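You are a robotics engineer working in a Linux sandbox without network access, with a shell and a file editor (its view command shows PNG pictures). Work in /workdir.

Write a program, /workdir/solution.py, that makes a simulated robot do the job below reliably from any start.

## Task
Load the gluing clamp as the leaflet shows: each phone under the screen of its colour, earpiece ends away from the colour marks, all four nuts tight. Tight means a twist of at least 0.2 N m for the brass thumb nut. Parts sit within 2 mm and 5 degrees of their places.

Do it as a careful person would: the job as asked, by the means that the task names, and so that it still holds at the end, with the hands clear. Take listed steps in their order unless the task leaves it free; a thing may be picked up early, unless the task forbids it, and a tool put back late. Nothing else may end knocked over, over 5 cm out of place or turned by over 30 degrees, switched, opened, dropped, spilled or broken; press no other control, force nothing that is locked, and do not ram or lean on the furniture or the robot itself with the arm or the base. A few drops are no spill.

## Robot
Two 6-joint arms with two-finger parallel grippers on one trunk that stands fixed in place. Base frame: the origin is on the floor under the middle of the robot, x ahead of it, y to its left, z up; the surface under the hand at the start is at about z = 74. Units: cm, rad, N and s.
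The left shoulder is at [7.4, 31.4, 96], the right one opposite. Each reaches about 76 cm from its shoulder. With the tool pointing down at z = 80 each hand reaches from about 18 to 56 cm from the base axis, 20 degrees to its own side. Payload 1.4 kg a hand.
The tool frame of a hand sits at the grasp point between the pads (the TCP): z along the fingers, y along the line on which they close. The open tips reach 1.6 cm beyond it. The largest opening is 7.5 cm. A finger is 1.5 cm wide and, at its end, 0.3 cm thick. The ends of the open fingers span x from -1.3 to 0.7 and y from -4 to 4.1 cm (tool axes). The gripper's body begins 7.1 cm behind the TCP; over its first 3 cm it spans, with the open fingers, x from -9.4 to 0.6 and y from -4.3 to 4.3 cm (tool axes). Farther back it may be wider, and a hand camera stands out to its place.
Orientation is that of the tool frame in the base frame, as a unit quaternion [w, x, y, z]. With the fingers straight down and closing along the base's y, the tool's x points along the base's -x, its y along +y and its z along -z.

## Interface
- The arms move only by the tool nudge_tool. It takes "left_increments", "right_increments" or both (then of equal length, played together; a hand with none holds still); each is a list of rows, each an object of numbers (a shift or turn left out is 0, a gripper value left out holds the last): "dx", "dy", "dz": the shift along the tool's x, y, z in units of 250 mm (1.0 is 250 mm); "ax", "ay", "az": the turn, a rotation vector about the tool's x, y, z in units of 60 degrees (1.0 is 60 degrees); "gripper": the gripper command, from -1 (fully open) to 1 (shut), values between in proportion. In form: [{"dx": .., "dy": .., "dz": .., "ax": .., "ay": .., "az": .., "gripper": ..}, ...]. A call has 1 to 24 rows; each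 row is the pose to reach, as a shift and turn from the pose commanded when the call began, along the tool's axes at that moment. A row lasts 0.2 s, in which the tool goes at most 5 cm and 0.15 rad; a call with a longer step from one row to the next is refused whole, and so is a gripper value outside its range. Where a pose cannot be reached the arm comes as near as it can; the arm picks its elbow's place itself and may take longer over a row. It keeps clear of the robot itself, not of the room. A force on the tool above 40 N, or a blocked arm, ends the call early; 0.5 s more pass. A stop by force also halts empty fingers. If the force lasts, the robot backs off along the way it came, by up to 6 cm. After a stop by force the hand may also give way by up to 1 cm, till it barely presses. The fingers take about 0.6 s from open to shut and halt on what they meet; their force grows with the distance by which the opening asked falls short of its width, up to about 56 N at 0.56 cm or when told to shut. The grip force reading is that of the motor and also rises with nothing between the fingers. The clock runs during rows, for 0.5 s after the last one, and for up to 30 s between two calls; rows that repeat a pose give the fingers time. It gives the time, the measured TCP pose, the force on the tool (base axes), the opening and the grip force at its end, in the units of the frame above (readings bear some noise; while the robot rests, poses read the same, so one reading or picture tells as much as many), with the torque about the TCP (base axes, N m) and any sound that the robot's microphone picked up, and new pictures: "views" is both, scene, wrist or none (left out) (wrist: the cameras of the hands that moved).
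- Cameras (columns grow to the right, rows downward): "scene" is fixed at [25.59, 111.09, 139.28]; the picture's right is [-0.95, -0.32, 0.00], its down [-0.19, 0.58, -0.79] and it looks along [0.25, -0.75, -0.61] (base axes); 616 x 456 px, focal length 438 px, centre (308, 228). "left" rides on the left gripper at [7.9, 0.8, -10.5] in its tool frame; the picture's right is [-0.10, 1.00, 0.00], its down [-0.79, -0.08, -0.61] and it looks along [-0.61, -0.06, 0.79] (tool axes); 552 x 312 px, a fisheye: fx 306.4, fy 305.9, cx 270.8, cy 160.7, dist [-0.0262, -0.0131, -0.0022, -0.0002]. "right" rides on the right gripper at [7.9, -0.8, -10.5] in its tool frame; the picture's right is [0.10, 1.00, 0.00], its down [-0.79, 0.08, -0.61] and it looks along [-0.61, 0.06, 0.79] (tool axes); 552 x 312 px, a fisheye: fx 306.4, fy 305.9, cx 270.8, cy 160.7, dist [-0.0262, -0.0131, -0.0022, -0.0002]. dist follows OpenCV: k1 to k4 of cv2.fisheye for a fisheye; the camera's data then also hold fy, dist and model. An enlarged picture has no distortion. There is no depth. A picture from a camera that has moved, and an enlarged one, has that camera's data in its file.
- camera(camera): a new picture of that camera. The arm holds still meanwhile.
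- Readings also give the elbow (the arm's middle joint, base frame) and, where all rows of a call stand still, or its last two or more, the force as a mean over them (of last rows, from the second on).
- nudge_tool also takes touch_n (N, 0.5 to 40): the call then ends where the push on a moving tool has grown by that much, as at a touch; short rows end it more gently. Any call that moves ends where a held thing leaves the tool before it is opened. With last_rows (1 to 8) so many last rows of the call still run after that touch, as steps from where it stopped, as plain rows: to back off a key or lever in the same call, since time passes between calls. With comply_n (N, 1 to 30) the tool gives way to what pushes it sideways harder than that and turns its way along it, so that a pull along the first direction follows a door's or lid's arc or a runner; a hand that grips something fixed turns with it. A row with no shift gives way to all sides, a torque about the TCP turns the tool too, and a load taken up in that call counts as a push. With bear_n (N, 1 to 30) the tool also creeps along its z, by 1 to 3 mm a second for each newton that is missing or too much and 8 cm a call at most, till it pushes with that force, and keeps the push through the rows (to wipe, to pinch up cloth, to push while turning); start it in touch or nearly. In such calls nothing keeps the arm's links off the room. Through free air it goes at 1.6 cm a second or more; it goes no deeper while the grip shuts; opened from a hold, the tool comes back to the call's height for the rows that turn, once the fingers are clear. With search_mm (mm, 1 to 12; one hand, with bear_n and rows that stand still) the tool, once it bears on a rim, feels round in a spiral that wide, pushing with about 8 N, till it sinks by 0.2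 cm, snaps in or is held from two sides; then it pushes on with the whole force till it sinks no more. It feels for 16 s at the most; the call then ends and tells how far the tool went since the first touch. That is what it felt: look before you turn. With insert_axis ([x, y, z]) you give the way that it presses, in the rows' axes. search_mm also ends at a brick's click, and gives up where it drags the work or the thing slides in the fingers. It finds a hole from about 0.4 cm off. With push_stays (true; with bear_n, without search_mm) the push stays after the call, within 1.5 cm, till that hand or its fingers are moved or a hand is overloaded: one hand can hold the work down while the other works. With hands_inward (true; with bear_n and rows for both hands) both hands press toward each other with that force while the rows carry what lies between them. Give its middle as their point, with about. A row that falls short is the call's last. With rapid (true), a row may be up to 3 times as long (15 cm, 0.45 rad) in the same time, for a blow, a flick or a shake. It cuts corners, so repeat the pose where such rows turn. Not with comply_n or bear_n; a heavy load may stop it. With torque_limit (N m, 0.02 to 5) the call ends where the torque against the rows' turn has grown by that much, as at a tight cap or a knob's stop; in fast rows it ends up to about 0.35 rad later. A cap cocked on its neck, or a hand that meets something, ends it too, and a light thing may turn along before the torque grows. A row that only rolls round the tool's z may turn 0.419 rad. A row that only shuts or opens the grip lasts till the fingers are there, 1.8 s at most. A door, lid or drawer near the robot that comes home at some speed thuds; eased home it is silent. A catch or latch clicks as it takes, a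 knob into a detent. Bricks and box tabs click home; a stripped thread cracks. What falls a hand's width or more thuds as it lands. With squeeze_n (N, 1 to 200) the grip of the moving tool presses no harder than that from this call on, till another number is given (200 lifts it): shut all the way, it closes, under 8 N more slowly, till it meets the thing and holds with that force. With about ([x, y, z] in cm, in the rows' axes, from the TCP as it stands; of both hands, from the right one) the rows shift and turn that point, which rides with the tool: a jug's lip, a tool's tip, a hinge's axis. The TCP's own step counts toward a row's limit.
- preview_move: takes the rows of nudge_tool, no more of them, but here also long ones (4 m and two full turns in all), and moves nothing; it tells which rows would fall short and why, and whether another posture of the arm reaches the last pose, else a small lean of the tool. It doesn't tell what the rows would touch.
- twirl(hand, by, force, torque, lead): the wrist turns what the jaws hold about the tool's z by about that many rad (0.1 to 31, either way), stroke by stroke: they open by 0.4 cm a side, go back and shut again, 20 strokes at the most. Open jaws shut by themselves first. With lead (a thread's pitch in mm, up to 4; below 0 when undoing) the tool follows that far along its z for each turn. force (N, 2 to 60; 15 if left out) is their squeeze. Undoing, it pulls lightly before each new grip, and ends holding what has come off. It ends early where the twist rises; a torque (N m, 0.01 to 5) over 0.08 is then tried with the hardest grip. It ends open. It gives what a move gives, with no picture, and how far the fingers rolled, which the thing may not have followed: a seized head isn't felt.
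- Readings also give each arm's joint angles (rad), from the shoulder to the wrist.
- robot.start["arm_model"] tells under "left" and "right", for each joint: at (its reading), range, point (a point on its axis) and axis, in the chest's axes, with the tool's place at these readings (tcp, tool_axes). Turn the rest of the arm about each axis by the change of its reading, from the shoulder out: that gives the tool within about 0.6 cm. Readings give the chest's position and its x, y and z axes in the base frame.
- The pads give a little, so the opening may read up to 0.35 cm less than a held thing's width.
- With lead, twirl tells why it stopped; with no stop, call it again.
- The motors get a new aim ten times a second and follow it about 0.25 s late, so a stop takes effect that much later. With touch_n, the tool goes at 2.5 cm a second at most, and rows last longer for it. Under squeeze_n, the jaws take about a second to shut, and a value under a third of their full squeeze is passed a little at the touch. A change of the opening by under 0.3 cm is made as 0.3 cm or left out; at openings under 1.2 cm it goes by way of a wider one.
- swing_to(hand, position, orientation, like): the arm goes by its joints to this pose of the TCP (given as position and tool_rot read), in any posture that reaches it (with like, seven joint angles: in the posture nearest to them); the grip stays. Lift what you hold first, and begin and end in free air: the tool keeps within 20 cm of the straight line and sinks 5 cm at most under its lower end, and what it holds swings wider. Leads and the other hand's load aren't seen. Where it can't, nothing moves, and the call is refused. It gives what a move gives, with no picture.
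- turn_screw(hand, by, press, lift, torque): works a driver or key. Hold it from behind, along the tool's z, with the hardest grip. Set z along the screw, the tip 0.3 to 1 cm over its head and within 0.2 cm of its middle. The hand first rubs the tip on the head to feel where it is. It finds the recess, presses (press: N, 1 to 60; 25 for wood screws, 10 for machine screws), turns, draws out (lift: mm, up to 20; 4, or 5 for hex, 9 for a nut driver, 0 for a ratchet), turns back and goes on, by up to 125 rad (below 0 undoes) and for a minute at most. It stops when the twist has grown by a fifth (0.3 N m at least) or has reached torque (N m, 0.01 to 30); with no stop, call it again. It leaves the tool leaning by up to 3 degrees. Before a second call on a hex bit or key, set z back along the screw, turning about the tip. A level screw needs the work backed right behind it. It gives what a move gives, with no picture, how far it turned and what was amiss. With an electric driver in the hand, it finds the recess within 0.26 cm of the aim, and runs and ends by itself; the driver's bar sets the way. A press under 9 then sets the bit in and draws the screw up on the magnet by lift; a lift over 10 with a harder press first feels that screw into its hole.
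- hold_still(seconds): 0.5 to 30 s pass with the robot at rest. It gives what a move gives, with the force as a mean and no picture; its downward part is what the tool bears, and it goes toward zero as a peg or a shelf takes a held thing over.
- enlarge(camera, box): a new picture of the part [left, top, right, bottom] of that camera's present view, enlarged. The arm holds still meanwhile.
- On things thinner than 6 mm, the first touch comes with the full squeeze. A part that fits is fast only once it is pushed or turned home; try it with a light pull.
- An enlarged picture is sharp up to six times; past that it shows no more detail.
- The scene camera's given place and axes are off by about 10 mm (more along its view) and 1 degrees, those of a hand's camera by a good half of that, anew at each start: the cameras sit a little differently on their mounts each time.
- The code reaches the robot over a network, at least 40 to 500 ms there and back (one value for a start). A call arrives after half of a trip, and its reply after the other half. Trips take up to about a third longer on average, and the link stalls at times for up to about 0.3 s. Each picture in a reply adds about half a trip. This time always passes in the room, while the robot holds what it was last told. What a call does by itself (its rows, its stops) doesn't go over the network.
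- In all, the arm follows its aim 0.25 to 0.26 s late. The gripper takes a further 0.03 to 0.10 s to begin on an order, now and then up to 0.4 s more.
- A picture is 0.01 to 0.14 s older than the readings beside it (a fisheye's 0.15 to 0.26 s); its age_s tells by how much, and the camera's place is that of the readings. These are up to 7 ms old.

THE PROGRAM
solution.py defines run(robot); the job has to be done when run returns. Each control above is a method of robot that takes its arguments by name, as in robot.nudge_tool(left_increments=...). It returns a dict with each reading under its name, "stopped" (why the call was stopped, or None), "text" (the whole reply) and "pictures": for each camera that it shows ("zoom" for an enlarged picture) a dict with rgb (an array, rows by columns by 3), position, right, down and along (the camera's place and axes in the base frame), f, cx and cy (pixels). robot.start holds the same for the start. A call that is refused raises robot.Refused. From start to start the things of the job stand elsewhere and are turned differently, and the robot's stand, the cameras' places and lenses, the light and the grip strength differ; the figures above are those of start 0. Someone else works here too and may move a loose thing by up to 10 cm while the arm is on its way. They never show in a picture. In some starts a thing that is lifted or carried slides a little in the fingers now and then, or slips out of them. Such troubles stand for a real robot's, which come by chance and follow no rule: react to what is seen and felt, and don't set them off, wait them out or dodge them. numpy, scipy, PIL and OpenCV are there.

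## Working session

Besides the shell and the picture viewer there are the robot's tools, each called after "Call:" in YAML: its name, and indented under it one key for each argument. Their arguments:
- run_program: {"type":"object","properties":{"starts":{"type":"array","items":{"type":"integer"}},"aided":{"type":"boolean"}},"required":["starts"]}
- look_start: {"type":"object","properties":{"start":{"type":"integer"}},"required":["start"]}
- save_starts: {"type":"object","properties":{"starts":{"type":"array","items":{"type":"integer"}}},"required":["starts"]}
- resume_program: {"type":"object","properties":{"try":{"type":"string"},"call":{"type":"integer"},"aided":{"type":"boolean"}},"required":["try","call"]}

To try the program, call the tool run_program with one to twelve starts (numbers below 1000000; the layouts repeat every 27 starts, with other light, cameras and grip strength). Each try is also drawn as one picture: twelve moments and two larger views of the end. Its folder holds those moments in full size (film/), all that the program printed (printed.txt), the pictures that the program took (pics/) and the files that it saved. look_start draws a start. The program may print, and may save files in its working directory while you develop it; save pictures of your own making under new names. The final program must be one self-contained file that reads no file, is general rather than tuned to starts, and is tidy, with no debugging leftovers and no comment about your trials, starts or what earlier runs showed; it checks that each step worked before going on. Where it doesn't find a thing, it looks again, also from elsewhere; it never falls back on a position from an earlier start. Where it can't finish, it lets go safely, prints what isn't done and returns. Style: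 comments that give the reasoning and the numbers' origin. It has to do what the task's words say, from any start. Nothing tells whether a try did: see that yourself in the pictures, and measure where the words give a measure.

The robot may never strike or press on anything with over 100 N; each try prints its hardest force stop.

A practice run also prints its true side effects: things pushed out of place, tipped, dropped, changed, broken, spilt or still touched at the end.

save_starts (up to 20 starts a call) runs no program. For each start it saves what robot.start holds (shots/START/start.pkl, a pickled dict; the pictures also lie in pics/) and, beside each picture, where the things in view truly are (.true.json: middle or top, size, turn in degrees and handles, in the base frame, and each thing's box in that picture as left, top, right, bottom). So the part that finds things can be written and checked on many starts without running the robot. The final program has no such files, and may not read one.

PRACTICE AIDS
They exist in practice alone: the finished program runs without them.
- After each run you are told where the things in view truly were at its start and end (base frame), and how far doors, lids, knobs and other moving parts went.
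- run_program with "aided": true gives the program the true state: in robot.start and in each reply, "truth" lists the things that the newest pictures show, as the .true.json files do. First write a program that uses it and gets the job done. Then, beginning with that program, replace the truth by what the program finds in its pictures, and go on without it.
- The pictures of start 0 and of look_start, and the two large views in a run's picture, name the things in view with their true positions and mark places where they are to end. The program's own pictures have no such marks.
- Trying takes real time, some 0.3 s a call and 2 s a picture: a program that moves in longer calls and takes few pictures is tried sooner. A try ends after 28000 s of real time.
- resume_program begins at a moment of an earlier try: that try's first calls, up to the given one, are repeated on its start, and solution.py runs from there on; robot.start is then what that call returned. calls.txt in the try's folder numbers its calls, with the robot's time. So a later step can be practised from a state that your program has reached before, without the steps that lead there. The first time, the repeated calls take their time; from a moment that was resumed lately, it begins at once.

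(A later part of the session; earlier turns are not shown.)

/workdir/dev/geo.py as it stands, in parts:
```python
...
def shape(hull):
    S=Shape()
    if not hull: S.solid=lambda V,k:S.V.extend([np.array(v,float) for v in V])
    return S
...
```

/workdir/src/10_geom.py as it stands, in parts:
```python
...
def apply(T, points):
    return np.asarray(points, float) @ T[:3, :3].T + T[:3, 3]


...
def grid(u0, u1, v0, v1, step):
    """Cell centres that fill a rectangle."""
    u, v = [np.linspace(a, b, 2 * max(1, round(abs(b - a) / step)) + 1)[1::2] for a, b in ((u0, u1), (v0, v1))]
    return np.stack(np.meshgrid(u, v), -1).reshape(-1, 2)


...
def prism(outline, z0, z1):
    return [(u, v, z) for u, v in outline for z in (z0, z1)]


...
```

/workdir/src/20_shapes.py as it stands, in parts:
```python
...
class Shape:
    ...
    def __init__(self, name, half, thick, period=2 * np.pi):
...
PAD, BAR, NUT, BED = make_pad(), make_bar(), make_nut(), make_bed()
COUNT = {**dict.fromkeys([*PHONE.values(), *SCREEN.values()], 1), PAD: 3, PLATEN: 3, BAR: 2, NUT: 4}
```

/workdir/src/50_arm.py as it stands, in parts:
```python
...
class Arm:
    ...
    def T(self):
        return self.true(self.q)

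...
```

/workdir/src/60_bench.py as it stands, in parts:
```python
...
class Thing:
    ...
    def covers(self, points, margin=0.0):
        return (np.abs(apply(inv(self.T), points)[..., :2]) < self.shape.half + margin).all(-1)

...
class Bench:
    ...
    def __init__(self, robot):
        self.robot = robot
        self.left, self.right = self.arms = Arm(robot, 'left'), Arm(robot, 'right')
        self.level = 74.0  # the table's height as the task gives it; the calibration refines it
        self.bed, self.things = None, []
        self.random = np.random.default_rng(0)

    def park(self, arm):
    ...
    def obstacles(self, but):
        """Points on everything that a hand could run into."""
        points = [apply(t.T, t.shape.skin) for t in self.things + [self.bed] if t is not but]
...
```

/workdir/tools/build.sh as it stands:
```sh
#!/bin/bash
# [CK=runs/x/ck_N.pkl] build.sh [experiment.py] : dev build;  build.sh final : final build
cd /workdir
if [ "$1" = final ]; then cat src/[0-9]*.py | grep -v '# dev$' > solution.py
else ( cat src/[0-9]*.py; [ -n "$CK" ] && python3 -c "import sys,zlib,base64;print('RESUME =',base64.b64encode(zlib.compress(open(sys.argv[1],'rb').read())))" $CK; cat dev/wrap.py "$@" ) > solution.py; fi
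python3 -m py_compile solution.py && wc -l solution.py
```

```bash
        # From afar a screen's ends may be mixed up; it is symmetric enough to serve all the same.
        terms = [(self.arms.index(p.arm), p.q, shapes.index(shape),
                  inv(p.arm.true(p.q)) @ like(PLATEN if shape.kind == 'screen' else shape, seen.T, first[shape]),
                  np.linalg.inv(np.linalg.cholesky(4 * seen.spread + floor))) for p, shape, seen in sightings]
        spreads = np.tile([0.04] * 6 + [0.012] * 3 + [0.008] * 3 + [0.25] * 3, 2)

        def misses(x):
            errors, places = x[:30].reshape(2, 15), x[31:].reshape(-1, 3)
            marks = [flat(u, v, x[30] + shape.top, yaw) for shape, (u, v, yaw) in zip(shapes, places)]
            out = np.array([W @ gap(marks[k], self.arms[i].true(q, errors[i]) @ T) for i, q, k, T, W in terms])
            # A landmark that was mistaken or moved must not pull the rest.
            out /= (1 + (out ** 2).sum(1, keepdims=True) / 12) ** 0.4
            return np.r_[out.ravel(), x[:30] / spreads, (x[30] - 74.0) / 0.3]
        start = np.r_[self.left.errors, self.right.errors, self.level,
                      np.ravel([(*first[shape][:2, 3], heading(first[shape])) for shape in shapes])]
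        x = least_squares(misses, start, x_scale='jac', max_nfev=30, ftol=1e-4).x
        self.left.errors, self.right.errors, self.level = x[:15], x[15:30], x[30]
        note('calibrated', x[30], '\n', x[:12] / DEG, x[12:15], '\n', x[15:27] / DEG, x[27:30], '\n', norm(misses(x)[:-31].reshape(-1, 6)))  # dev
        return {shape: flat(u, v, x[30] + shape.top, yaw) for shape, (u, v, yaw) in zip(shapes, x[31:].reshape(-1, 3))}

    def landmarks(self, pictures):
        """Sightings of the things that there is only one of."""
        shapes = [BED, *PHONE.values(), *SCREEN.values()]
        return [(picture, thing.shape, seen) for picture in pictures
                for thing, seen in self.detect(picture.arm.locate(picture), shapes, LOOSE)
                if seen.share > 0.7 and seen.merit > 0.82]

    def survey(self):
        pictures, sightings = [], []
        for arm in (self.right, self.left):
            taken = self.tour(arm, [arm.polar(*view) for view in self.SWEEP])
            arm.settle_in(taken)
            found = self.landmarks(taken)
            if len(found) < 3 or not any(shape is BED for _, shape, _ in sightings + found) and arm is self.left:
                more = self.tour(arm, [arm.polar(*view) for view in self.SECOND_SWEEP])
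                taken, found = taken + more, found + self.landmarks(more)
            # The left arm loads the bed, so it is calibrated there; the right one at the screens.
            near = [seen.T[:3, 3] for _, shape, seen in found if shape.kind == ('bed', 'screen')[arm is self.right]]
            more = self.circle_round(arm, np.median(near, axis=0)) if near else []
            pictures, sightings = pictures + taken + more, sightings + found + self.landmarks(more)
        if not any(shape is BED for _, shape, _ in sightings):
            raise Trouble('the clamp bed was not found')
        self.bed = Thing(BED, self.calibrate(sightings)[BED])
        self.take_stock(pictures, COUNT)
        for arm in self.arms:
            if self.missing(COUNT):
                self.take_stock(self.tour(arm, [arm.polar(*view) for view in self.SECOND_SWEEP]), self.missing(COUNT))

    def missing(self, shapes):
        """The shapes of which too few are known, and those that they could be taken for."""
        kinds = {shape.kind for shape in shapes if sum(t.shape is shape for t in self.things) < COUNT[shape]}
        return [shape for shape in COUNT if shape.kind in kinds]

    def take_stock(self, pictures, shapes, trust=LYING, raised=(0,)):
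        """Enters the loose things that the pictures show, in place of those that they contradict."""
        groups = []
        found = [f for picture in pictures for f in self.detect(picture.arm.locate(picture), shapes, trust, raised)]
        for thing, seen in sorted(found, key=lambda f: np.trace(f[1].spread[:3, :3]) / (f[1].merit - 0.7) ** 2):
            u, v, _ = apply(inv(self.bed.T), thing.T[:3, 3])
            # Behind the bed stands the leaflet, with drawings of all the parts.
            if u > 12 and abs(v) < 24 or not -0.8 < thing.T[2, 3] - self.level - thing.shape.thick < 7.5:
                continue
            vote = (seen.merit - 0.7) * seen.cover
            for group in groups:
                if group[1].shape is thing.shape and norm((group[1].T - thing.T)[:2, 3]) < 1.5 and (
                        thing.shape is NUT or abs(wrap(heading(group[1].T) - heading(thing.T), np.pi)) < 0.3):
                    group[0] += vote
                    break
            else:
                groups.append([vote, thing])
        stock = [thing for thing in self.things if thing.seat is not None or thing.shape not in shapes]
        # A thing that has fallen may lie on another, but not in the place of one of its own kind.
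        for thing in [group[1] for group in sorted(groups, key=lambda g: -g[0])] + self.things:
            rivals = [t for t in stock if t.shape.kind == thing.shape.kind or abs((t.T - thing.T)[2, 3]) < 0.6
                      or len(raised) == 1]
            if thing not in stock and sum(t.shape is thing.shape for t in stock) < COUNT[thing.shape] and not any(
                    thing.overlaps(t) for t in rivals):
                stock.append(thing)
        self.things = stock
        note('stock', *['\n  %s %s %.0f t%.0f v%.2f' % (g[1].shape.name, g[1].T[:3, 3], heading(g[1].T) / DEG, slope(g[1].T) / DEG, g[0]) + ' -' * (g[1] not in stock) for g in groups])  # dev

    def search(self, shapes, near=None):
        """Looks for missing things: round the place where one was last, else over the whole table."""
        if near is None:
            # Each time from other places, since glare may whiten a thing from one side.
            tours = [(arm, [arm.within_reach(arm.polar(*view + self.random.uniform(-1, 1, 5) * (8, 2, 2, 20, 5)))])
                     for sweep in (self.SECOND_SWEEP, self.SWEEP) for arm in self.arms for view in sweep]
        else:
            arm = min(self.arms, key=lambda a: norm((near - a.chain.base)[:2]))
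            tours = [(arm, [arm.view(near, distance, arm.bearing(near) + yaw * DEG)])
                     for distance, yaw in ((27, 0), (29, 50), (29, -50), (21, 20))]
        for arm, goals in tours:
            if self.missing(shapes):
                # A thing may have come to lie beside the mat, on another thing or on the bed.
                self.take_stock(self.tour(arm, goals), self.missing(shapes), LOOSE, (-0.5, 1.3, 3.2))

    def lose(self, thing):
        """Strikes a thing off, and looks for it round its last place."""
        self.things = [t for t in self.things if t is not thing]
        self.search([thing.shape], np.r_[thing.T[:2, 3], self.level + 1.5])

    def spot(self, picture, thing, radius, trust=LYING):
        """Looks for a thing within the radius of its last place, and takes the nearest good match."""
        shape, found = thing.shape, []
        others = [(t.shape.solids[0], t.T) for t in self.things if (t.T - thing.T)[2, 3] > 0.1]
        rivals = [t for t in self.things if t is not thing and t.shape.kind == shape.kind]
        yaws = heading(thing.T) + np.arange(-3, 4) * 0.6 / norm(shape.half) if radius < 5 and shape.period else None
        guesses = picture.candidates(shape, shift(*thing.T[:3, 3]), radius, 3, others, yaws)
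        for T, reach in [(thing.T, 0.15), (thing.T, 0.5)] + [(T, 0.5) for T in guesses]:
            if any(t.covers(T[:3, 3]) for t in rivals):
                continue
            seen = self.other_ways(picture, shape, picture.sight(shape, T, reach, trust, others), trust, others)
            note('  spot?', shape.name, seen.share, seen.colour, seen.cover, seen.count, gap(thing.T, seen.T))  # dev
            if seen.share > 0.55 and seen.merit > 0.66 and seen.cover > 0.35 and seen.count > 30:
                found.append(seen)
        if found:
            seen = max(found, key=lambda s: s.share + s.colour / 2 - 0.01 * norm((s.T - thing.T)[:2, 3]))
            shown(picture, shape, seen)  # dev
            note('  spot', shape.name, seen.share, seen.colour, seen.cover, seen.count, gap(thing.T, like(shape, seen.T, thing.T)))  # dev
            thing.T = like(shape, seen.T, thing.T)
        return bool(found)

    def spot_bed(self, picture):
        """Refreshes the bed's pose, and with it those of the things in place on it."""
        others = [(t.shape.solids[0], t.T) for t in self.things]
        seen = picture.sight(BED, self.bed.T, 0.5, (0.5, 0.3, 0.015, 0.03), others)
        if seen.share < 0.7:
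            tries = picture.candidates(BED, self.bed.T, 6, 2, others, np.arange(-8, 9) * 0.03)
            tries += [self.bed.T @ shift(u, v) for u, v in circle(0.5, 4)]
            seen = max([seen] + [picture.sight(BED, T, 0.5, (1.0, 0.3, 0.015, 0.05), others) for T in tries],
                       key=lambda s: s.share)
        note('  bed', seen.share, seen.count, gap(self.bed.T, seen.T), np.sqrt(np.diag(seen.spread))[:3])  # dev
        shown(picture, BED, seen)  # dev
        if seen.share < 0.5 or seen.count < 50:
            return False
        self.bed.T = seen.T
        for thing in self.things:
            if thing.seat is not None:
                thing.T = self.bed.T @ thing.seat
        return True

    def obstacles(self, but):
        """Points on everything that a hand could run into."""
        points = [apply(t.T, t.shape.skin) for t in self.things + [self.bed] if t is not but]
        # The robot itself, with the room that preview_move asks for: the trunk's front edge and the arms' columns.
        points.append(np.c_[np.full(100, 14.5), np.arange(-50, 50), np.full(100, 83.0)])
        points += [arm.chain.base + prism(circle(8), z, z + 2) for arm in self.arms for z in range(84, 104, 4)]
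        return np.vstack(points)
EOF
cat > src/70_hands.py <<'EOF'


# ---------------------------------------------------------------- moving the parts

TIP = np.array([0.15, 0, 1.8])  # the point between the fingers that meets a table first, in the tool frame
SQUEEZE = {'phone': 20, 'screen': 12, 'pad': 6, 'platen': 20, 'bar': 50, 'nut': 20}
CLOSE_UP = (115, 0, 427, 312)  # the square of the fisheye's picture round the fingers
TILTS = np.array([0, 8, 16, 23, 29, 34, 39]) * DEG  # at 40 degrees the camera would come down to the table


def lifted(T, height):
    return shift(z=height) @ T


def pinch(depth, along, yaw, tilt):
    """The tool's pose in a part's frame, with the tips that far under its top face and ahead of its middle."""
    return shift(z=-depth) @ turn(z=yaw) @ shift(along) @ tool_axes(0, tilt) @ shift(*-TIP)


def nut_pinch(depth, yaw, tilt):
    """The pads reach 1.3 cm ahead of the tips when upright, and less the more they tilt."""
    return pinch(depth, -0.55 + 0.6 * max(tilt, 0), yaw, tilt)


@lru_cache
def pinches(shape):
    """Ways to hold a part across its width, each with a cost, cheapest first."""
    if shape is NUT:
        ways = [((tilt / 0.7) ** 2, nut_pinch(1.1, yaw, tilt))
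                for tilt in np.r_[TILTS, -TILTS[1:4], 0.8] for yaw in np.arange(0, 360, 15) * DEG]
    elif shape is BAR:
        # Tilted, and held toward its far end, a bar shows the hole in that end between the fingers.
        ways = [(((tilt - 0.4) / 0.25) ** 2 + ((along - 2) / 2) ** 2, pinch(0.9, along, yaw, tilt))
                for tilt in TILTS[2:] for along in range(-1, 5) for yaw in (0, np.pi)]
    else:
        # A hold a little short of the middle lets the camera see both ends.
        ways = [((tilt / 0.5) ** 2 + ((along + 1.3 - tilt) / 2.4) ** 2, pinch(shape.thick, along, yaw, tilt))
                for tilt in TILTS for along in np.arange(-4.3, 1.8, 0.5) for yaw in (0, np.pi)]
    return sorted(ways, key=lambda way: way[0])


def span(shape):
    """The opening to go round a part: little for the wide ones, for there is little room beside the studs."""
    return 2 * shape.half[1] + (1.6 if shape in (BAR, NUT) else 0.9)


class Hands(Bench):
    """Picks parts up and lays them down."""

    def __init__(self, robot):
        super().__init__(robot)
        self.load = None  # the arm, the thing in its hand and where that lay
        self.failures = 0

    def room(self, T, opening, obstacles):
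        """The least distance of the hand from the obstacles, but for those that the fingertips may stand on."""
        near = obstacles[norm(obstacles[:, :2] - T[:2, 3]) < 20]
        points, above = apply(inv(T), near), near[:, 2] > apply(T, TIP)[2] + 0.3
        return min(*[body.clearance(points[above]).min(initial=9) for body in finger_bodies(opening)],
                   CAMERA_BODY.clearance(points).min(initial=9),
                   apply(T, CAMERA_BODY.vertices)[:, 2].min() - self.level - 0.4)

    def pose_cost(self, arm, T, opening, obstacles):
        """How awkward a tool pose is; infinite where it is out of reach or runs into something."""
        slack = arm.slack(arm.solve(lifted(T, 1)))
        room = self.room(T, opening, obstacles) if slack > 0 else -1
        return np.inf if room < -0.15 else 3 * ramp(room, 0.7, -0.15) ** 2 + 1.5 * ramp(slack, 0.3, 0) ** 2

    @staticmethod
    def endings(arm, shape, goal, hold):
        """Poses that serve as well as the goal, each with a cost."""
        if shape is NUT:
            yaw = arm.bearing(goal[:3, 3]) - heading(hold @ turn(y=np.pi))
            return [(abs(by) / 2, flat(*goal[:3, 3], yaw + by)) for by in (0, -0.7, 0.7)]
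        # A bar's holes take the studs' tips even when it is rolled, which gains 0.45 cm of reach a degree.
        rolls = np.arange(-18, 19, 3) * DEG if shape is BAR else [0]
        return [((roll / 0.1) ** 2, goal @ turn(z=yaw) @ turn(x=roll))
                for yaw in np.arange(0, 2 * np.pi, shape.period) for roll in sorted(rolls, key=abs)]

    def best_hold(self, arm, thing, start, goal):
        """The cheapest (cost, hold, end pose) to take a thing from one pose to another, or None."""
        obstacles, opening, best = self.obstacles(thing), span(thing.shape), (np.inf,)
        ground = apply(start, thing.shape.solids[0].vertices)[:, 2].min() - 0.5 * (thing.shape is NUT)
        tips = [TIP + (x, y, 0) for x in (0, -1.1) for y in (-opening / 2, opening / 2)]
        for cost, hold in pinches(thing.shape):
            if cost > best[0]:
                break
            if apply(start @ hold, tips)[:, 2].min() < max(ground, self.level - 0.1) - 0.3:
                continue
            # After failures, chance has a say, so that the same one is not met for ever.
            cost += self.pose_cost(arm, start @ hold, opening, obstacles) + 0.3 * self.failures * self.random.random()
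            for extra, T in self.endings(arm, thing.shape, goal, hold):
                total = cost + extra + self.pose_cost(arm, T @ hold, opening, obstacles) if cost + extra < best[0] else np.inf
                if total < best[0]:
                    best = total, hold, T
        return best if best[0] < np.inf else None

    def hover(self, arm, held, goal, height):
        """Comes down onto a height over the goal; from the same side each time, the lag is the same."""
        T = goal @ inv(held)
        above = [arm.within_reach(lifted(T, height + 1.5))] * int((arm.T - T)[2, 3] < height + 1.2)
        arm.go(*above, lifted(T, height), speed=1.5)

    def approach(self, arm, thing, hold):
        """Looks at a thing from over the hold. False where it lies too differently for the plan."""
        planned, back = thing.T, min(1, thing.shape.half[0] / 6)
        self.travel(arm, arm.within_reach(lifted(planned @ hold @ shift(back, 0, -1.5), 3)), opening=span(thing.shape))
        picture = arm.look()
        if not self.spot(picture, thing, 13):
            self.lose(thing)
            raise Trouble(f'the {thing.shape.name} was not where it had been seen')
        d = gap(planned, thing.T)
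        return norm(d[:3]) < 1.2 and norm(d[3:]) < (0.25 if thing.shape is NUT else 0.12)

    def pick(self, arm, thing, hold):
        """Returns the thing's pose in the tool frame."""
        shape, back = thing.shape, inv(hold)

        def look():
            before = thing.T
            if not self.spot(arm.look(CLOSE_UP), thing, 1.5) or abs(gap(before, thing.T)[5]) > 0.2:
                raise Trouble(f'the {shape.name} does not lie between the fingers as planned')
            return (arm.T @ back - thing.T)[2, 3]
        self.hover(arm, back, thing.T, shape.thick + 0.6)
        look()
        arm.trim(back, thing.T, 0.12)
        # A screen and a nut have no table under the tips to stop them.
        arm.lower((arm.T @ back - thing.T)[2, 3] - 0.15 * (shape.kind in ('screen', 'nut')))
        height = look()
        if height > 0.4 * shape.thick:
            arm.lower(height)
            height = look()
        note('before grip', slope(hold) / DEG, gap(thing.T @ hold, arm.T))  # dev
        if height > 0.65 * shape.thick:
            raise Trouble(f'the fingers did not get down beside the {shape.name}')
        arm.relax()
        arm.grip(0, SQUEEZE[shape.kind])
        note('gripped', arm.opening, arm.reply[arm.side + '_grip_force'], gap(thing.T @ hold, arm.T))  # dev
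        if not self.holds(arm, shape):
            raise Trouble(f'the fingers missed the {shape.name}')
        self.load, held = (arm, thing, thing.T), inv(arm.T) @ thing.T
        held[1, 3] = 0
        arm.go(arm.within_reach(lifted(arm.T, 2.5)), speed=1.5)
        return self.spot_held(arm, arm.look(CLOSE_UP), thing, held, 0.3)

    @staticmethod
    def holds(arm, shape):
        """The opening reads up to 0.35 cm less than a held thing's width, and foam gives more."""
        return -(0.9 if shape is PAD else 0.45) < arm.opening - 2 * shape.half[1] < 0.2

    def spot_held(self, arm, picture, thing, held, reach=0.1):
        """Refreshes the pose in the hand: a part may slide along the fingers or tip between them."""
        if not self.holds(arm, thing.shape):
            raise Trouble(f'the {thing.shape.name} has left the fingers')
        shape = make_pad(arm.opening + 0.03) if thing.shape is PAD else thing.shape
        thing.T, trust = arm.T @ held, (0.3, 0.3, 0.05, 0.03)
        seen = picture.sight(shape, thing.T, reach, trust)
        # A bar's long edges fit wherever it has slid to.
        if seen.share < 0.75 or shape is BAR:
            pivot = shift(apply(inv(held), TIP)[0])
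            guesses = [thing.T @ pivot @ turn(y=tip) @ inv(pivot) @ shift(u, 0, w)
                       for u in (-1.2, -0.6, -0.25, 0, 0.25, 0.6, 1.2)
                       for w, tip in ((0, 0), (-0.4, 0), (0, -0.25), (0, -0.1), (0, 0.1), (0, 0.25))[:1 if seen.share > 0.75 else 6]]
            other = max((picture.sight(shape, T, 0.3, trust) for T in guesses), key=lambda s: s.share)
            seen = other if other.share > seen.share + 0.02 else seen
        note('  held', seen.share, seen.colour, seen.count, gap(thing.T, seen.T), np.sqrt(np.diag(seen.spread))[:3])  # dev
        shown(picture, thing.shape, seen)  # dev
        if seen.share < 0.5:
            raise Trouble(f'the {shape.name} is not made out in the fingers')
        thing.T = seen.T
        return inv(arm.T) @ seen.T

    def carry(self, arm, thing, held, goal):
        """As low as clears everything, and by a lane before the bed, so that a slip does no harm."""
        start, obstacles = arm.T @ held, self.obstacles(thing)
        (_, a, _), (_, b, _) = (apply(inv(self.bed.T), T[:3, 3]) for T in (start, goal))
        lane = []
        if thing.shape not in (BAR, NUT) and abs(b) < 16 < abs(a):
            lane = [apply(self.bed.T, (u, v, 0))[:2] for u, v in ((-14, np.sign(a) * 21), (-14, b / 2), (-5, 0.7 * b))]
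        for z in max(start[2, 3], goal[2, 3] + 2.3) + np.array([0, 1.5, 3, 4.5, 6, 7.5]):
            stops = [lifted(start, z - start[2, 3])] + [pose((*p, z), goal[:3, :3]) for p in lane + [goal[:2, 3]]]
            stops = [arm.within_reach(T @ inv(held)) for T in stops + [lifted(goal, 2.3)]]
            way = [arm.true(q) for q in arm.rows_through(stops, 1.5)]
            if all(self.room(T, round(arm.opening, 1), obstacles) > 0.1
                   and thing.shape.solids[0].clearance(apply(inv(T @ held), obstacles)).min() > 0.9 for T in way):
                break
        note('carry at', z)  # dev
        try:
            arm.go(*stops)
        finally:
            thing.T = arm.T @ held

    def release(self, arm, thing):
        arm.grip(span(thing.shape))
        self.load = None

    def set_down(self, arm, thing, held, goal):
        """Lays the held thing down where a few millimetres do not matter."""
        self.carry(arm, thing, held, goal)
        held = self.spot_held(arm, arm.look(CLOSE_UP), thing, held)
        self.hover(arm, held, goal, 0.6)
        arm.trim(held, goal, 0.2)
        arm.lower((arm.T @ held - goal)[2, 3] + 0.15)
        arm.relax()
        thing.T = arm.T @ held
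        self.release(arm, thing)
        self.spot(arm.look(CLOSE_UP), thing, 1.5)
        note('set down', gap(goal, thing.T) * [1, 1, 1, 57, 57, 57])  # dev
        arm.go(arm.within_reach(lifted(arm.T, 4)), speed=1.5)

    def put(self, arm, thing, held, end, seat):
        """Lands the held thing at `end`, from where it goes to its seat; both are in the bed's frame."""
        shape = thing.shape

        def look():
            nonlocal held
            picture = arm.look(CLOSE_UP)
            held = self.spot_held(arm, picture, thing, held)
            if not (self.spot_bed(picture) or self.spot_bed(arm.look())):
                raise Trouble('the bed is not made out')
            miss = gap(end, inv(self.bed.T) @ thing.T)
            note('miss', miss * [1, 1, 1, 57, 57, 57])  # dev
            return miss
        self.carry(arm, thing, held, self.bed.T @ end)
        look()
        for attempt in range(4):
            self.hover(arm, held, self.bed.T @ end, 0.6)
            miss = look()
            for _ in range(5):
                if not arm.trim(held, self.bed.T @ end, 0.05):
                    break
                miss = look()
            arm.lower(miss[2] + 0.7 * (shape in (BAR, NUT)))
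            arm.relax()
            miss = look()
            if shape in (BAR, NUT):
                # On the studs' tips it would have stayed high.
                landed = miss[2] < -0.35 and norm(miss[:2]) < 0.3
            else:
                # Tips that stand out under a screen meet the phone's rim first, up to 0.3 cm high.
                landed = norm(miss[:2]) < 0.09 + 0.02 * attempt and abs(miss[5]) < 0.02 and miss[2] < 0.4
            if landed:
                break
        else:
            raise Trouble(f'the {shape.name} does not land in its place')
        if shape is BAR and slope(end) < 0.06:
            arm.go(lifted(arm.T, seat[2, 3] + 0.2 - end[2, 3] - miss[2]), speed=0.7)
        self.release(arm, thing)
        thing.T = self.bed.T @ like(shape, seat, end)
        self.check(arm, thing, seat)
        arm.go(arm.within_reach(lifted(arm.T, 4)), speed=1.5)

    def check(self, arm, thing, seat):
        """Enters a thing as in place if a close look shows it so: within 1.5 of the 2 mm allowed."""
        shape, picture = thing.shape, arm.look(CLOSE_UP)
        if self.spot(picture, thing, 1.5) and self.spot_bed(picture):
            place = like(shape, inv(self.bed.T) @ thing.T, seat)
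            miss = gap(seat, place)
            note('CHECK', shape.name, miss * [1, 1, 1, 57, 57, 57])  # dev
            # The studs hold a bar or a nut in place, if only it is down on them.
            side, height, angle = (0.4, 0.35, 0.06) if shape in (BAR, NUT) else (0.15, 0.13, 0.035)
            if norm(miss[:2]) < side and miss[2] < height and norm(miss[3:]) < angle:
                thing.seat = place
        return thing.seat is not None
EOF
cat > src/80_nuts.py <<'EOF'


# ---------------------------------------------------------------- turning the nuts

class Nuts(Hands):
    pass
EOF
cat > src/90_job.py <<'EOF'


# ---------------------------------------------------------------- the job

def leaflet():
    """The leaflet's steps: for each, the parts with their seats in the bed's frame."""
    steps, w = [], 0.0
    for shapes in (PHONE, SCREEN, dict.fromkeys(COLOURS, PAD), dict.fromkeys(COLOURS, PLATEN)):
        w += shapes['gold'].thick
        steps.append([(shapes[colour], shift(0, NEST_V[colour], w)) for colour in COLOURS])
    steps.append([(BAR, flat(side * STUD_U, 0, w + BAR.thick, np.pi / 2)) for side in (-1, 1)])
    # A nut drops 0.8 cm over a stud's tip before the threads meet.
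    steps.append([(NUT, shift(su * STUD_U, sv * STUD_V, STUD_TOP + NUT.thick - 0.8)) for su, sv in CORNERS[::-1]])
    return steps


class Job(Nuts):
    def __init__(self, robot):
        super().__init__(robot)
        self.stands = []  # where screens have been taken off their stands

    def seated(self, shape, seat):
        return next((t for t in self.things
                     if t.shape is shape and t.seat is not None and norm((t.seat - seat)[:2, 3]) < 1), None)

    def landing(self, shape, seat):
        """Where the hand has to bring a part: bars and nuts to the studs' tips."""
        return self.bed.T @ (lifted(seat, STUD_TOP + shape.thick - seat[2, 3]) if shape in (BAR, NUT) else seat)

    def pairs(self, free):
        """The loose things, each with the seat for it. One that lies on the bed is in the way, and goes first."""
        loose = [t for t in self.things if t.seat is None and any(t.shape is shape for shape, _ in free)]
        for thing in loose:
            if self.bed.covers(thing.T[:3, 3]):
                return [(thing, min((seat for shape, seat in free if shape is thing.shape),
                                    key=lambda seat: norm((self.bed.T @ seat - thing.T)[:2, 3])))]
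        return [(thing, next(seat for shape, seat in free if shape is thing.shape)) for thing in loose]

    def free_spots(self, thing):
        """Poses on the mat, beside or before the bed, where a thing can be laid down for a new hold."""
        shape, obstacles = thing.shape, self.obstacles(thing)
        spots = [pose(T[:3, 3], self.bed.T[:3, :3]) for T in self.stands if shape.kind == 'screen']
        yaws = np.arange(0, shape.period or 0.1, np.pi / 6)
        spots += [self.bed.T @ flat(u, v, shape.thick - BED.thick, yaw)
                  for v in (0, 21, -21, 26, -26, 31, -31) for u in (-14, -7, 0) for yaw in yaws]
        return [T for T in spots if not Thing(shape, T).covers(obstacles, 1.5).any()]

    def relay(self, thing, seat):
        """A way to a spot from which the left arm can take the thing to its seat: (cost, arm, hold, spot)."""
        best = (np.inf,)
        for spot in self.free_spots(thing):
            onward = self.best_hold(self.left, thing, spot, self.landing(thing.shape, seat))
            for arm in self.arms if onward and onward[0] < best[0] else ():
                way = self.best_hold(arm, thing, thing.T, spot)
                if way and way[0] + onward[0] < best[0]:
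                    best = way[0] + onward[0], arm, *way[1:]
            if best[0] < 2 + self.direct_cost(thing, seat) or best[0] < np.inf and spot[2, 3] > thing.T[2, 3] - 0.4 and thing.shape.kind == 'screen':
                break
        return best if best[0] < np.inf else None

    def direct_cost(self, thing, seat):
        """What the hold costs that the seat alone asks for."""
        goal = self.landing(thing.shape, seat)
        way = self.best_hold(self.left, thing, goal, goal)
        return way[0] if way else np.inf

    def advance(self, free):
        """Brings one thing to its seat, or nearer to it."""
        pairs = self.pairs(free)
        ways = [(self.best_hold(self.left, t, t.T, self.landing(t.shape, seat)), t, seat) for t, seat in pairs]
        ways = [(*way, t, seat) for way, t, seat in ways if way]
        if ways:
            cost, hold, end, thing, seat = min(ways, key=lambda way: way[0])
            note('PLAN', thing.shape.name, thing.T[:3, 3], 'to', seat[:3, 3], 'cost', cost, 'hold', hold[:3, 3], 180 - slope(hold) / DEG, 'roll', slope(end) / DEG)  # dev
            end = inv(self.bed.T) @ end
            if self.approach(self.left, thing, hold) and not (
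                    self.bed.covers(thing.T[:3, 3]) and self.check(self.left, thing, seat)):
                self.put(self.left, thing, self.take(self.left, thing, hold), end, seat)
            return
        for thing, seat in sorted(pairs, key=lambda pair: norm((pair[0].T - self.bed.T)[:2, 3])):
            way = self.relay(thing, seat)
            if way:
                cost, arm, hold, spot = way
                note('RELAY', arm.side, thing.shape.name, thing.T[:3, 3], 'to', spot[:3, 3], heading(spot) / DEG, 'cost', cost, 'hold', hold[:3, 3], 180 - slope(hold) / DEG)  # dev
                if self.approach(arm, thing, hold):
                    self.set_down(arm, thing, self.take(arm, thing, hold), spot)
                return
        shapes = [shape for shape, _ in free]
        if not self.missing(shapes):
            raise Trouble(f'no hold is found for the {pairs[0][0].shape.name}')
        self.search(shapes)

    def take(self, arm, thing, hold):
        held = self.pick(arm, thing, hold)
        place = self.load[2]
        if thing.shape.kind == 'screen' and abs(place[2, 3] - self.level - thing.shape.top) < 0.4 and not any(
                norm((place - T)[:2, 3]) < 3 for T in self.stands):
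            self.stands.append(place)
        return held

    def recover(self):
        """Frees the hands: what is still held goes back to where it lay, what has fallen is looked for."""
        self.failures += 1
        if self.load:
            arm, thing, place = self.load
            try:
                if self.holds(arm, thing.shape):
                    held = inv(arm.T) @ thing.T
                    arm.go(arm.within_reach(lifted(arm.T, 2)), speed=1.5)
                    self.set_down(arm, thing, held, place)
            except Trouble as trouble:
                print('While laying it back:', trouble)
        for arm in self.arms:
            with suppress(Trouble):
                if arm.T[2, 3] < self.level + 11:
                    arm.grip(min(arm.opening + 1.2, 7.5))
                    arm.go(arm.within_reach(lifted(arm.T, self.level + 12 - arm.T[2, 3])), speed=2)
        if self.load:
            thing, self.load = self.load[1], None
            self.lose(thing)

    def inspect(self, step):
        """Looks over a finished step; a part that seems out of place gets a close look or is laid anew."""
        middle = apply(self.bed.T, (-1, 0, step[0][1][2, 3]))
        self.travel(self.left, self.left.view(middle, 22, heading(self.bed.T)), opening=7.5)
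        picture = self.left.look()
        self.spot_bed(picture)
        for shape, seat in step:
            thing = self.seated(shape, seat)
            found = self.spot(picture, thing, 2.0)
            miss = gap(seat, like(shape, inv(self.bed.T) @ thing.T, seat))
            note('INSPECT', shape.name, found, miss * [1, 1, 1, 57, 57, 57])  # dev
            if found and norm(miss[:2]) < 0.3 and abs(miss[5]) < 0.06:
                thing.T = self.bed.T @ thing.seat
            else:
                thing.seat = None

    def do(self, step):
        self.failures, inspected = 0, False
        for _ in range(40):
            ckpt(self, step[0][0].kind)  # dev
            free = [(shape, seat) for shape, seat in step if not self.seated(shape, seat)]
            if not free and inspected or self.failures > 8:
                break
            try:
                if free:
                    self.advance(free)
                else:
                    self.inspect(step)
                    inspected = True
            except Trouble as trouble:
                print('Trying again:', trouble)
                note('TROUBLE', trouble)  # dev
                self.recover()
        if free:
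            raise Trouble('left out: ' + ', '.join(shape.name for shape, _ in free))


def run(robot):
    job = Job(robot)
    job.survey()
    for step in leaflet():
        job.do(step)
EOF
cat > dev/x5.py <<'EOF'
def experiment(robot):
    if RESUME: J = restore(Job)
    else:
        J = Job(robot); J.survey()
    for step in leaflet():
        if not all(J.seated(*s) for s in step): J.do(step)
    ckpt(J, 'end')
EOF
tools/build.sh dev/x5.py
cat > tmp/s3.py <<'EOF'
exec(open('tmp/s1.py').read())
np.set_printoptions(precision=2,floatmode='fixed')
def note(*a): print(*a)
for s in sys.argv[1:]:
    R=Fake(f'012_start{s}'); B=Job(R); arms={a.side:a for a in B.arms}; t=time.time()
    P=[R.pic(arms,i) for i,e in enumerate(R.L) if e[0] in('camera',)]
    for A in B.arms: A.settle_in([p for p in P if p.arm is A][:6])
    S=B.landmarks(P)
    m=B.calibrate(S); B.bed=Thing(BED,m[BED]); print(time.time()-t,B.bed.T[:3,3],heading(B.bed.T)/DEG)
    B.take_stock(P,COUNT); print(time.time()-t,[s.name for s in B.missing(COUNT)])
    for step in leaflet():
        for shape,seat in step:
            for th in [x for x in B.things if x.shape is shape and x.seat is None]:
                t=time.time(); w=B.best_hold(B.left,th,th.T,B.landing(shape,seat))
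                if w: print(shape.name,'direct %.2f tilt %.0f roll %.0f'%(w[0],180-slope(w[1])/DEG,slope(w[2])/DEG),'%.1fs'%(time.time()-t)); break
                w=B.relay(th,seat); print(shape.name,th.T[:3,3],'relay',w and (round(w[0],2),w[1].side,w[3][:3,3],round(heading(w[3])/DEG)),'%.1fs'%(time.time()-t))
                if w: break
            if shape.kind=='screen': B.stands.append(th.T)
            th.seat=seat; th.T=B.bed.T@seat
EOF
python3 tmp/s3.py 3 12 2>&1 | cut -c1-170
```

```text
1644 solution.py
fingers left 0.9412393162393162 [-0.15 -0.33  0.38 -0.00 -0.00 -0.00]
fingers right 0.8568376068376068 [ 0.38 -0.82 -0.35  0.00 -0.00 -0.00]
calibrated 73.99605217352371 
 [-2.53 -1.74  0.89  0.18 -0.46 -2.59  0.69  0.07 -0.02  0.25 -0.05  0.08] [ 0.20  0.09 -0.00] 
 [-1.63  0.12 -1.92 -2.54  0.39 -2.55  0.55  0.03  0.11  0.07 -0.23  0.11] [ 0.23 -0.03 -0.05] 
 [1.87 2.31 1.95 1.77 2.44 1.60 2.51 1.20 1.95 2.18 2.76 1.25 1.78 1.01 1.69 1.33 1.28 0.62 0.77 0.64 1.16 0.83 0.88]
33.647374391555786 [51.62 21.94 75.80] 2.2450941141491683
stock 
  gold screen [ 38.81 -17.73  75.49] 2 t1 v0.51 
  white screen [38.13  0.41 75.65] 1 t1 v1.27 
  platen [49.07 -9.99 75.03] 113 t1 v0.95 
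  platen [ 55.20 -24.49  75.01] 90 t2 v0.74 
  blue screen [38.35 -8.73 75.54] 1 t1 v1.23 
  platen [ 61.64 -10.34  75.00] 115 t1 v0.43 
  pad [52.44 43.08 75.07] 2 t1 v0.77 
  bar [39.67 21.55 75.11] 93 t2 v1.40 
  white phone [35.86 51.34 74.66] 2 t1 v0.43 
  bar [35.00 21.39 75.21] 93 t1 v1.14 
  pad [52.15 52.26 75.16] 2 t0 v0.30 
  gold phone [36.10 42.26 74.75] 2 t2 v0.40 
  pad [51.52 63.85 75.19] 24 t1 v0.27 
  nut [30.88  6.41 75.76] 0 t0 v1.07 
  nut [26.13 39.64 75.31] -0 t4 v0.39 
  nut [25.89 49.34 75.62] -0 t0 v0.44 
  nut [25.89 29.37 75.34] -2 t49 v0.27 
  blue phone [29.15 67.25 74.85] 43 t2 v0.11 
  bar [27.07 13.53 75.45] 92 t1 v0.07 -
58.98624610900879 []
white phone direct 0.11 tilt 8 roll 0 0.0s
gold phone direct 0.00 tilt 0 roll 0 0.0s
blue phone direct 0.32 tilt 16 roll 0 0.0s
white screen direct 0.04 tilt 0 roll 0 0.0s
gold screen direct 2.09 tilt 39 roll 0 0.0s
blue screen direct 0.08 tilt 8 roll 0 0.0s
pad direct 0.07 tilt 0 roll 0 0.0s
pad direct 0.09 tilt 8 roll 0 0.0s
pad direct 0.73 tilt 23 roll 0 0.0s
platen direct 1.07 tilt 29 roll 0 0.0s
platen [ 55.20 -24.49  75.01] relay (np.float64(0.0), 'right', array([38.46,  0.41, 75.20]), 2) 0.4s
platen [ 61.64 -10.34  75.00] relay None 3.3s
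bar direct 0.00 tilt 23 roll 0 0.0s
bar direct 0.00 tilt 23 roll 0 0.0s
nut direct 0.04 tilt 8 roll 0 0.0s
nut direct 0.33 tilt 23 roll 0 0.0s
nut direct 0.00 tilt 0 roll 0 0.0s
nut [25.89 29.37 75.34] relay (np.float64(1.96), 'right', array([37.63, 21.39, 75.80]), -107) 0.1s
fingers left 0.9594017094017094 [-0.46  0.01 -0.30  0.00 -0.00  0.00]
fingers right 0.8963675213675214 [-0.79 -0.70  0.45  0.00 -0.00  0.00]
calibrated 73.83942264287894 
 [-0.62 -0.87  0.32  1.33 -1.11  0.63  0.70  0.41  0.32 -0.34 -0.18 -0.08] [ 0.10  0.22 -0.24] 
 [-0.25 -0.06 -0.15  0.27  0.50 -0.40  0.29  0.15  0.23  0.32 -0.15  0.07] [ 0.51 -0.20 -0.14] 
 [2.44 1.66 2.86 1.78 3.18 2.08 1.42 1.50 1.34 1.95 2.50 1.37 1.43 2.43 1.41 2.40 0.96 2.38 1.45 0.54 1.39 1.19 1.31 0.94 1.25 1.22 1.13 2.31 0.91 1.69 1.37 1.37]
32.27782320976257 [60.98 15.21 75.64] 0.24119704252049592
stock 
  blue screen [ 46.71 -14.69  75.38] 0 t0 v1.34 
  bar [48.84 15.27 74.88] 89 t2 v1.31 
  gold phone [46.39 36.31 74.61] 0 t0 v1.05 
  bar [44.11 15.19 75.04] 90 t2 v1.53 
  gold screen [ 46.65 -23.83  75.27] 0 t0 v1.01 
  white phone [46.38 45.44 74.64] 0 t1 v0.55 
  pad [62.82 36.20 75.04] -0 t0 v0.80 
  white screen [46.78 -5.70 75.28] 0 t1 v1.24 
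  nut [37.51 28.29 75.78] -0 t0 v1.70 
  blue phone [46.25 58.48 74.72] 94 t1 v0.35 
  nut [40.09  0.33 75.83] 1 t0 v1.87 
  platen [ 53.97 -31.72  74.85] 15 t1 v0.57 
  nut [37.36 13.27 75.70] -0 t0 v1.49 
  pad [62.56 45.33 74.90] 0 t1 v0.76 
  nut [38.32  7.50 75.75] 0 t0 v1.72 
  platen [63.08 -5.62 74.97] 0 t0 v0.62 
  platen [ 65.93 -14.19  74.98] 3 t0 v0.39 
  platen [ 46.28 -23.79  74.92] 0 t1 v0.12 - 
  pad [64.40 60.14 75.06] 138 t1 v0.24 
  bar [44.59 11.63 75.07] 90 t1 v0.09 -
58.08526635169983 []
white phone direct 0.85 tilt 23 roll 0 0.0s
gold phone direct 0.65 tilt 23 roll 0 0.0s
blue phone direct 2.11 tilt 34 roll 0 0.0s
white screen direct 0.71 tilt 23 roll 0 0.0s
gold screen [ 46.65 -23.83  75.27] relay (np.float64(0.65), 'right', array([46.78, -5.70, 75.28]), 0) 0.1s
blue screen direct 4.30 tilt 39 roll 0 0.0s
pad direct 0.72 tilt 23 roll 0 0.0s
pad direct 0.95 tilt 23 roll 0 0.0s
pad [64.40 60.14 75.06] relay None 4.9s
platen [63.08 -5.62 74.97] relay (np.float64(2.53), 'right', array([47.07, -5.85, 75.04]), 0) 0.3s
platen [ 53.97 -31.72  74.85] relay (np.float64(0.7), 'right', array([47.07, -5.85, 75.04]), 0) 0.3s
platen [ 65.93 -14.19  74.98] relay (np.float64(2.96), 'right', array([47.07, -5.85, 75.04]), 0) 0.4s
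bar direct 0.55 tilt 29 roll 3 0.0s
bar direct 10.64 tilt 29 roll 18 0.2s
nut direct 0.52 tilt 29 roll 0 0.1s
nut [38.32  7.50 75.75] relay None 1.9s
nut [37.51 28.29 75.78] relay None 1.9s
nut [37.36 13.27 75.70] relay None 1.8s
nut direct 0.16 tilt 16 roll 0 0.0s
nut direct 0.52 tilt 29 roll 0 0.1s
```

```bash
cd /workdir; python3 - <<'EOF'
def sub(f,a,b,n=1):
    s=open(f).read(); assert s.count(a)>=1,(f,a); open(f,'w').write(s.replace(a,b) if n==0 else s.replace(a,b,n))
j='src/90_job.py'
sub(j,'''    def __init__(self, robot):
        super().__init__(robot)
        self.stands = []  # where screens have been taken off their stands

''','')
sub(j,"return [T for T in spots if not Thing(shape, T).covers(obstacles, 1.5).any()]",
"return [T for T in spots\n                if not Thing(shape, T).covers(obstacles[obstacles[:, 2] > T[2, 3] - shape.thick + 0.3], 1.5).any()]")
b='src/60_bench.py'
sub(b,"        self.bed, self.things = None, []\n","        self.bed, self.things = None, []\n        self.stands = []  # where screens have been taken off their stands\n")
sub(b,"        # The robot itself, with","        points += [apply(T, STAND) for T in self.stands]\n        # The robot itself, with")
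sub('src/20_shapes.py',"COUNT = {","STAND = prism(grid(-4, 4, -1.8, 1.8, 0.6), -0.3, -0.7)  # points of a screen's stand, in the screen's frame\nCOUNT = {")
EOF
tools/build.sh dev/x5.py
```

```text
1644 solution.py
```

Call:
run_program:
  starts: [0,1,4]

```text
start 0: the program ran to its end; ended at 3753 s after 2009 calls; force stops 0; side effects: none; picture: runs/015_start0/film.png
truly, at the start (base frame, cm): gluing clamp bed middle [51.7, 30.0, 77.6], turned -90.0 degrees; open white phone middle [35.2, 60.7, 74.8], turned 94.0 degrees; white replacement screen middle [37.1, 9.0, 75.4], turned -90.0 degrees; orange foam pad middle [53.3, 69.0, 74.8], turned -90.0 degrees; black platen middle [53.3, 9.0, 74.8], turned -90.0 degrees; open gold phone middle [37.1, 51.0, 74.8], turned -90.0 degrees; gold replacement screen middle [37.1, -9.0, 75.4], turned -90.0 degrees; orange foam pad middle [49.4, 59.3, 74.8], turned -102.0 degrees; black platen middle [59.9, -4.4, 74.8], turned 83.0 degrees; open blue phone middle [35.8, 73.0, 74.8], turned -110.0 degrees; blue replacement screen middle [37.1, 0.0, 75.4], turned -90.0 degrees; orange foam pad middle [53.3, 51.0, 74.8], turned -90.0 degrees; black platen middle [54.3, -18.8, 74.6], turned 160.0 degrees; red clamp bar middle [39.5, 30.0, 74.9], turned -90.0 degrees; red clamp bar middle [34.9, 30.0, 74.9], turned -90.0 degrees; brass thumb nut middle [28.2, 40.0, 75.1], turned -109.0 degrees
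truly, at the end (base frame, cm): gluing clamp bed middle [51.7, 30.0, 77.6], turned -90.0 degrees; open white phone middle [51.7, 38.4, 76.2], turned -90.0 degrees; white replacement screen middle [51.7, 38.4, 76.6], turned -90.0 degrees; orange foam pad middle [53.4, 21.0, 77.1], turned -87.0 degrees; black platen middle [51.7, 38.4, 77.9], turned -90.0 degrees; open gold phone middle [51.7, 30.0, 76.2], turned -90.0 degrees; gold replacement screen middle [51.7, 30.0, 76.6], turned -90.0 degrees; orange foam pad middle [54.8, 29.8, 77.1], turned -92.0 degrees; black platen middle [51.7, 30.0, 77.9], turned 89.0 degrees; open blue phone middle [51.7, 21.6, 76.2], turned -90.0 degrees; blue replacement screen middle [51.7, 21.6, 76.6], turned -90.0 degrees; orange foam pad middle [51.7, 38.4, 77.1], turned -90.0 degrees; black platen middle [51.7, 21.6, 77.9], turned 90.0 degrees; red clamp bar middle [48.1, 30.0, 78.8], turned -90.0 degrees; red clamp bar middle [33.0, 29.9, 75.5], turned -88.0 degrees; brass thumb nut middle [28.2, 40.0, 75.1], turned -109.0 degrees
Trying again: the fingers did not get down beside the white phone
Trying again: the left arm stopped: stopped in row 6 (left hand): the held thing left the tool; the commanded pose is now the measured one
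Trying again: the gold screen was not where it had been seen
Trying again: the gold screen does not land in its place
Trying again: the gold screen does not land in its place
Trying again: the blue screen was not where it had been seen
Trying again: the blue screen was not where it had been seen
Trying again: the blue screen was not where it had been seen
Trying again: the platen does not land in its place
Trying again: the platen does not land in its place
Trying again: the fingers did not get down beside the platen
Trying again: the fingers did not get down beside the platen
Trying again: the bar does not lie between the fingers as planned
Trying again: the fingers did not get down beside the bar
Trying again: the bar was not where it had been seen
Trying again: the fingers did not get down beside the bar
Trying again: the fingers did not get down beside the bar
Trying again: no hold is found for the bar
Trying again: no hold is found for the bar
Trying again: no hold is found for the bar
Trying again: no hold is found for the bar
Traceback (most recent call last):
  File "solution.py", line 1634, in run
    try: (globals().get('experiment') or real_run)(LOG)
         ~~~~~~~~~~~~~~~~~~~~~~~~~~~~~~~~~~~~~~~~~^^^^^
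  File "solution.py", line 1643, in experiment
    if not all(J.seated(*s) for s in step): J.do(step)
                                            ~~~~^^^^^^
  File "solution.py", line 1577, in do
    raise Trouble('left out: ' + ', '.join(shape.name for shape, _ in free))
<run_path>.Trouble: left out: bar

start 1: the program ran to its end; ended at 446 s after 235 calls; force stops 0; side effects: none; picture: runs/015_start1/film.png
truly, at the start (base frame, cm): gluing clamp bed middle [46.7, 15.0, 77.6], turned -90.0 degrees; open white phone middle [32.1, 45.0, 74.8], turned -90.0 degrees; white replacement screen middle [32.1, -6.0, 75.4], turned -90.0 degrees; orange foam pad middle [48.3, 60.5, 74.8], turned 34.0 degrees; black platen middle [48.3, -6.0, 74.8], turned -90.0 degrees; open gold phone middle [32.1, 36.0, 74.8], turned -90.0 degrees; gold replacement screen middle [32.1, -24.0, 75.4], turned -90.0 degrees; orange foam pad middle [53.1, 49.2, 74.8], turned -81.0 degrees; black platen middle [46.1, -17.8, 74.8], turned 104.0 degrees; open blue phone middle [31.4, 57.3, 74.8], turned 46.0 degrees; blue replacement screen middle [32.1, -15.0, 75.4], turned -90.0 degrees; orange foam pad middle [47.9, 39.7, 74.8], turned -67.0 degrees; black platen middle [49.2, -30.6, 74.8], turned -120.0 degrees; red clamp bar middle [34.5, 15.0, 74.9], turned -90.0 degrees; red clamp bar middle [29.9, 15.0, 74.9], turned -90.0 degrees; brass thumb nut middle [22.2, 21.6, 74.7], turned -7.0 degrees
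truly, at the end (base frame, cm): gluing clamp bed middle [46.7, 15.0, 77.6], turned -90.0 degrees; open white phone middle [46.7, 23.4, 76.2], turned -90.0 degrees; white replacement screen middle [46.7, 23.4, 76.6], turned -90.0 degrees; orange foam pad middle [48.3, 60.5, 74.8], turned 34.0 degrees; black platen middle [48.3, -6.0, 74.8], turned -90.0 degrees; open gold phone middle [46.7, 15.0, 76.2], turned -90.0 degrees; gold replacement screen middle [32.1, -24.0, 75.4], turned -90.0 degrees; orange foam pad middle [53.1, 49.2, 74.8], turned -81.0 degrees; black platen middle [46.1, -17.8, 74.8], turned 104.0 degrees; open blue phone middle [46.7, 6.6, 76.2], turned -90.0 degrees; blue replacement screen middle [46.7, 6.6, 76.6], turned -90.0 degrees; orange foam pad middle [47.9, 39.7, 74.8], turned -67.0 degrees; black platen middle [49.2, -30.6, 74.8], turned -120.0 degrees; red clamp bar middle [34.5, 15.0, 74.9], turned -90.0 degrees; red clamp bar middle [29.9, 15.0, 74.9], turned -90.0 degrees; brass thumb nut middle [22.2, 21.6, 74.7], turned -7.0 degrees
Trying again: no hold is found for the gold screen
Trying again: no hold is found for the gold screen
Trying again: no hold is found for the gold screen
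Trying again: no hold is found for the gold screen
Trying again: no hold is found for the gold screen
Trying again: no hold is found for the gold screen
Trying again: no hold is found for the gold screen
Trying again: no hold is found for the gold screen
Trying again: no hold is found for the gold screen
Traceback (most recent call last):
  File "solution.py", line 1634, in run
    try: (globals().get('experiment') or real_run)(LOG)
         ~~~~~~~~~~~~~~~~~~~~~~~~~~~~~~~~~~~~~~~~~^^^^^
  File "solution.py", line 1643, in experiment
    if not all(J.seated(*s) for s in step): J.do(step)
                                            ~~~~^^^^^^
  File "solution.py", line 1577, in do
    raise Trouble('left out: ' + ', '.join(shape.name for shape, _ in free))
<run_path>.Trouble: left out: gold screen

start 4: the program ran to its end; ended at 3713 s after 2621 calls; force stops 0; side effects: none; picture: runs/015_start4/film.png
truly, at the start (base frame, cm): gluing clamp bed middle [56.7, 20.0, 77.6], turned -90.0 degrees; open white phone middle [36.6, 48.3, 74.8], turned 90.0 degrees; white replacement screen middle [42.1, -1.0, 75.4], turned -90.0 degrees; orange foam pad middle [58.3, 59.0, 74.8], turned -90.0 degrees; black platen middle [58.3, -1.0, 74.8], turned -90.0 degrees; open gold phone middle [42.1, 41.0, 74.8], turned -90.0 degrees; gold replacement screen middle [42.1, -19.0, 75.4], turned -90.0 degrees; orange foam pad middle [58.3, 50.0, 74.8], turned -90.0 degrees; black platen middle [65.0, -11.1, 74.8], turned -85.0 degrees; open blue phone middle [37.0, 64.2, 74.8], turned 158.0 degrees; blue replacement screen middle [42.1, -10.0, 75.4], turned -90.0 degrees; orange foam pad middle [58.3, 41.0, 74.8], turned -90.0 degrees; black platen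 middle [51.9, -20.8, 74.8], turned 16.0 degrees; red clamp bar middle [44.5, 20.0, 74.9], turned -90.0 degrees; red clamp bar middle [39.9, 20.0, 74.9], turned -90.0 degrees; brass thumb nut middle [32.0, 31.8, 74.7], turned 42.0 degrees
truly, at the end (base frame, cm): gluing clamp bed middle [56.8, 20.0, 77.6], turned -90.0 degrees; open white phone middle [56.8, 28.4, 76.2], turned -90.0 degrees; white replacement screen middle [56.8, 28.5, 76.6], turned -90.0 degrees; orange foam pad middle [56.9, 11.6, 77.1], turned -90.0 degrees; black platen middle [56.7, 28.5, 77.9], turned -90.0 degrees; open gold phone middle [56.8, 20.0, 76.2], turned -90.0 degrees; gold replacement screen middle [56.8, 20.1, 76.6], turned -90.0 degrees; orange foam pad middle [56.9, 20.1, 77.1], turned -89.0 degrees; black platen middle [56.8, 20.1, 77.9], turned -90.0 degrees; open blue phone middle [56.8, 11.6, 76.2], turned -90.0 degrees; blue replacement screen middle [56.8, 11.6, 76.6], turned -90.0 degrees; orange foam pad middle [57.1, 28.6, 77.1], turned -90.0 degrees; black platen middle [56.8, 11.6, 77.9], turned 90.0 degrees; red clamp bar middle [44.5, 20.0, 74.9], turned -90.0 degrees; red clamp bar middle [40.6, 23.7, 74.9], turned -88.0 degrees; brass thumb nut middle [32.0, 31.8, 74.7], turned 42.0 degrees
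Trying again: the blue screen does not land in its place
Trying again: the gold screen does not land in its place
Trying again: the gold screen does not land in its place
Trying again: the gold screen does not lie between the fingers as planned
Trying again: the gold screen does not land in its place
Trying again: the gold screen does not land in its place
Trying again: the gold screen does not land in its place
Trying again: the gold screen does not land in its place
Trying again: the platen does not lie between the fingers as planned
Trying again: the bar does not land in its place
Trying again: the bar does not land in its place
Trying again: the bar does not land in its place
Trying again: the bar does not land in its place
Trying again: the bar does not land in its place
Trying again: the bar does not land in its place
Trying again: the bar does not land in its place
Trying again: the bar does not land in its place
Trying again: the fingers did not get down beside the bar
Traceback (most recent call last):
  File "solution.py", line 1634, in run
    try: (globals().get('experiment') or real_run)(LOG)
         ~~~~~~~~~~~~~~~~~~~~~~~~~~~~~~~~~~~~~~~~~^^^^^
  File "solution.py", line 1643, in experiment
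    if not all(J.seated(*s) for s in step): J.do(step)
                                            ~~~~^^^^^^
  File "solution.py", line 1577, in do
    raise Trouble('left out: ' + ', '.join(shape.name for shape, _ in free))
<run_path>.Trouble: left out: bar, bar
```

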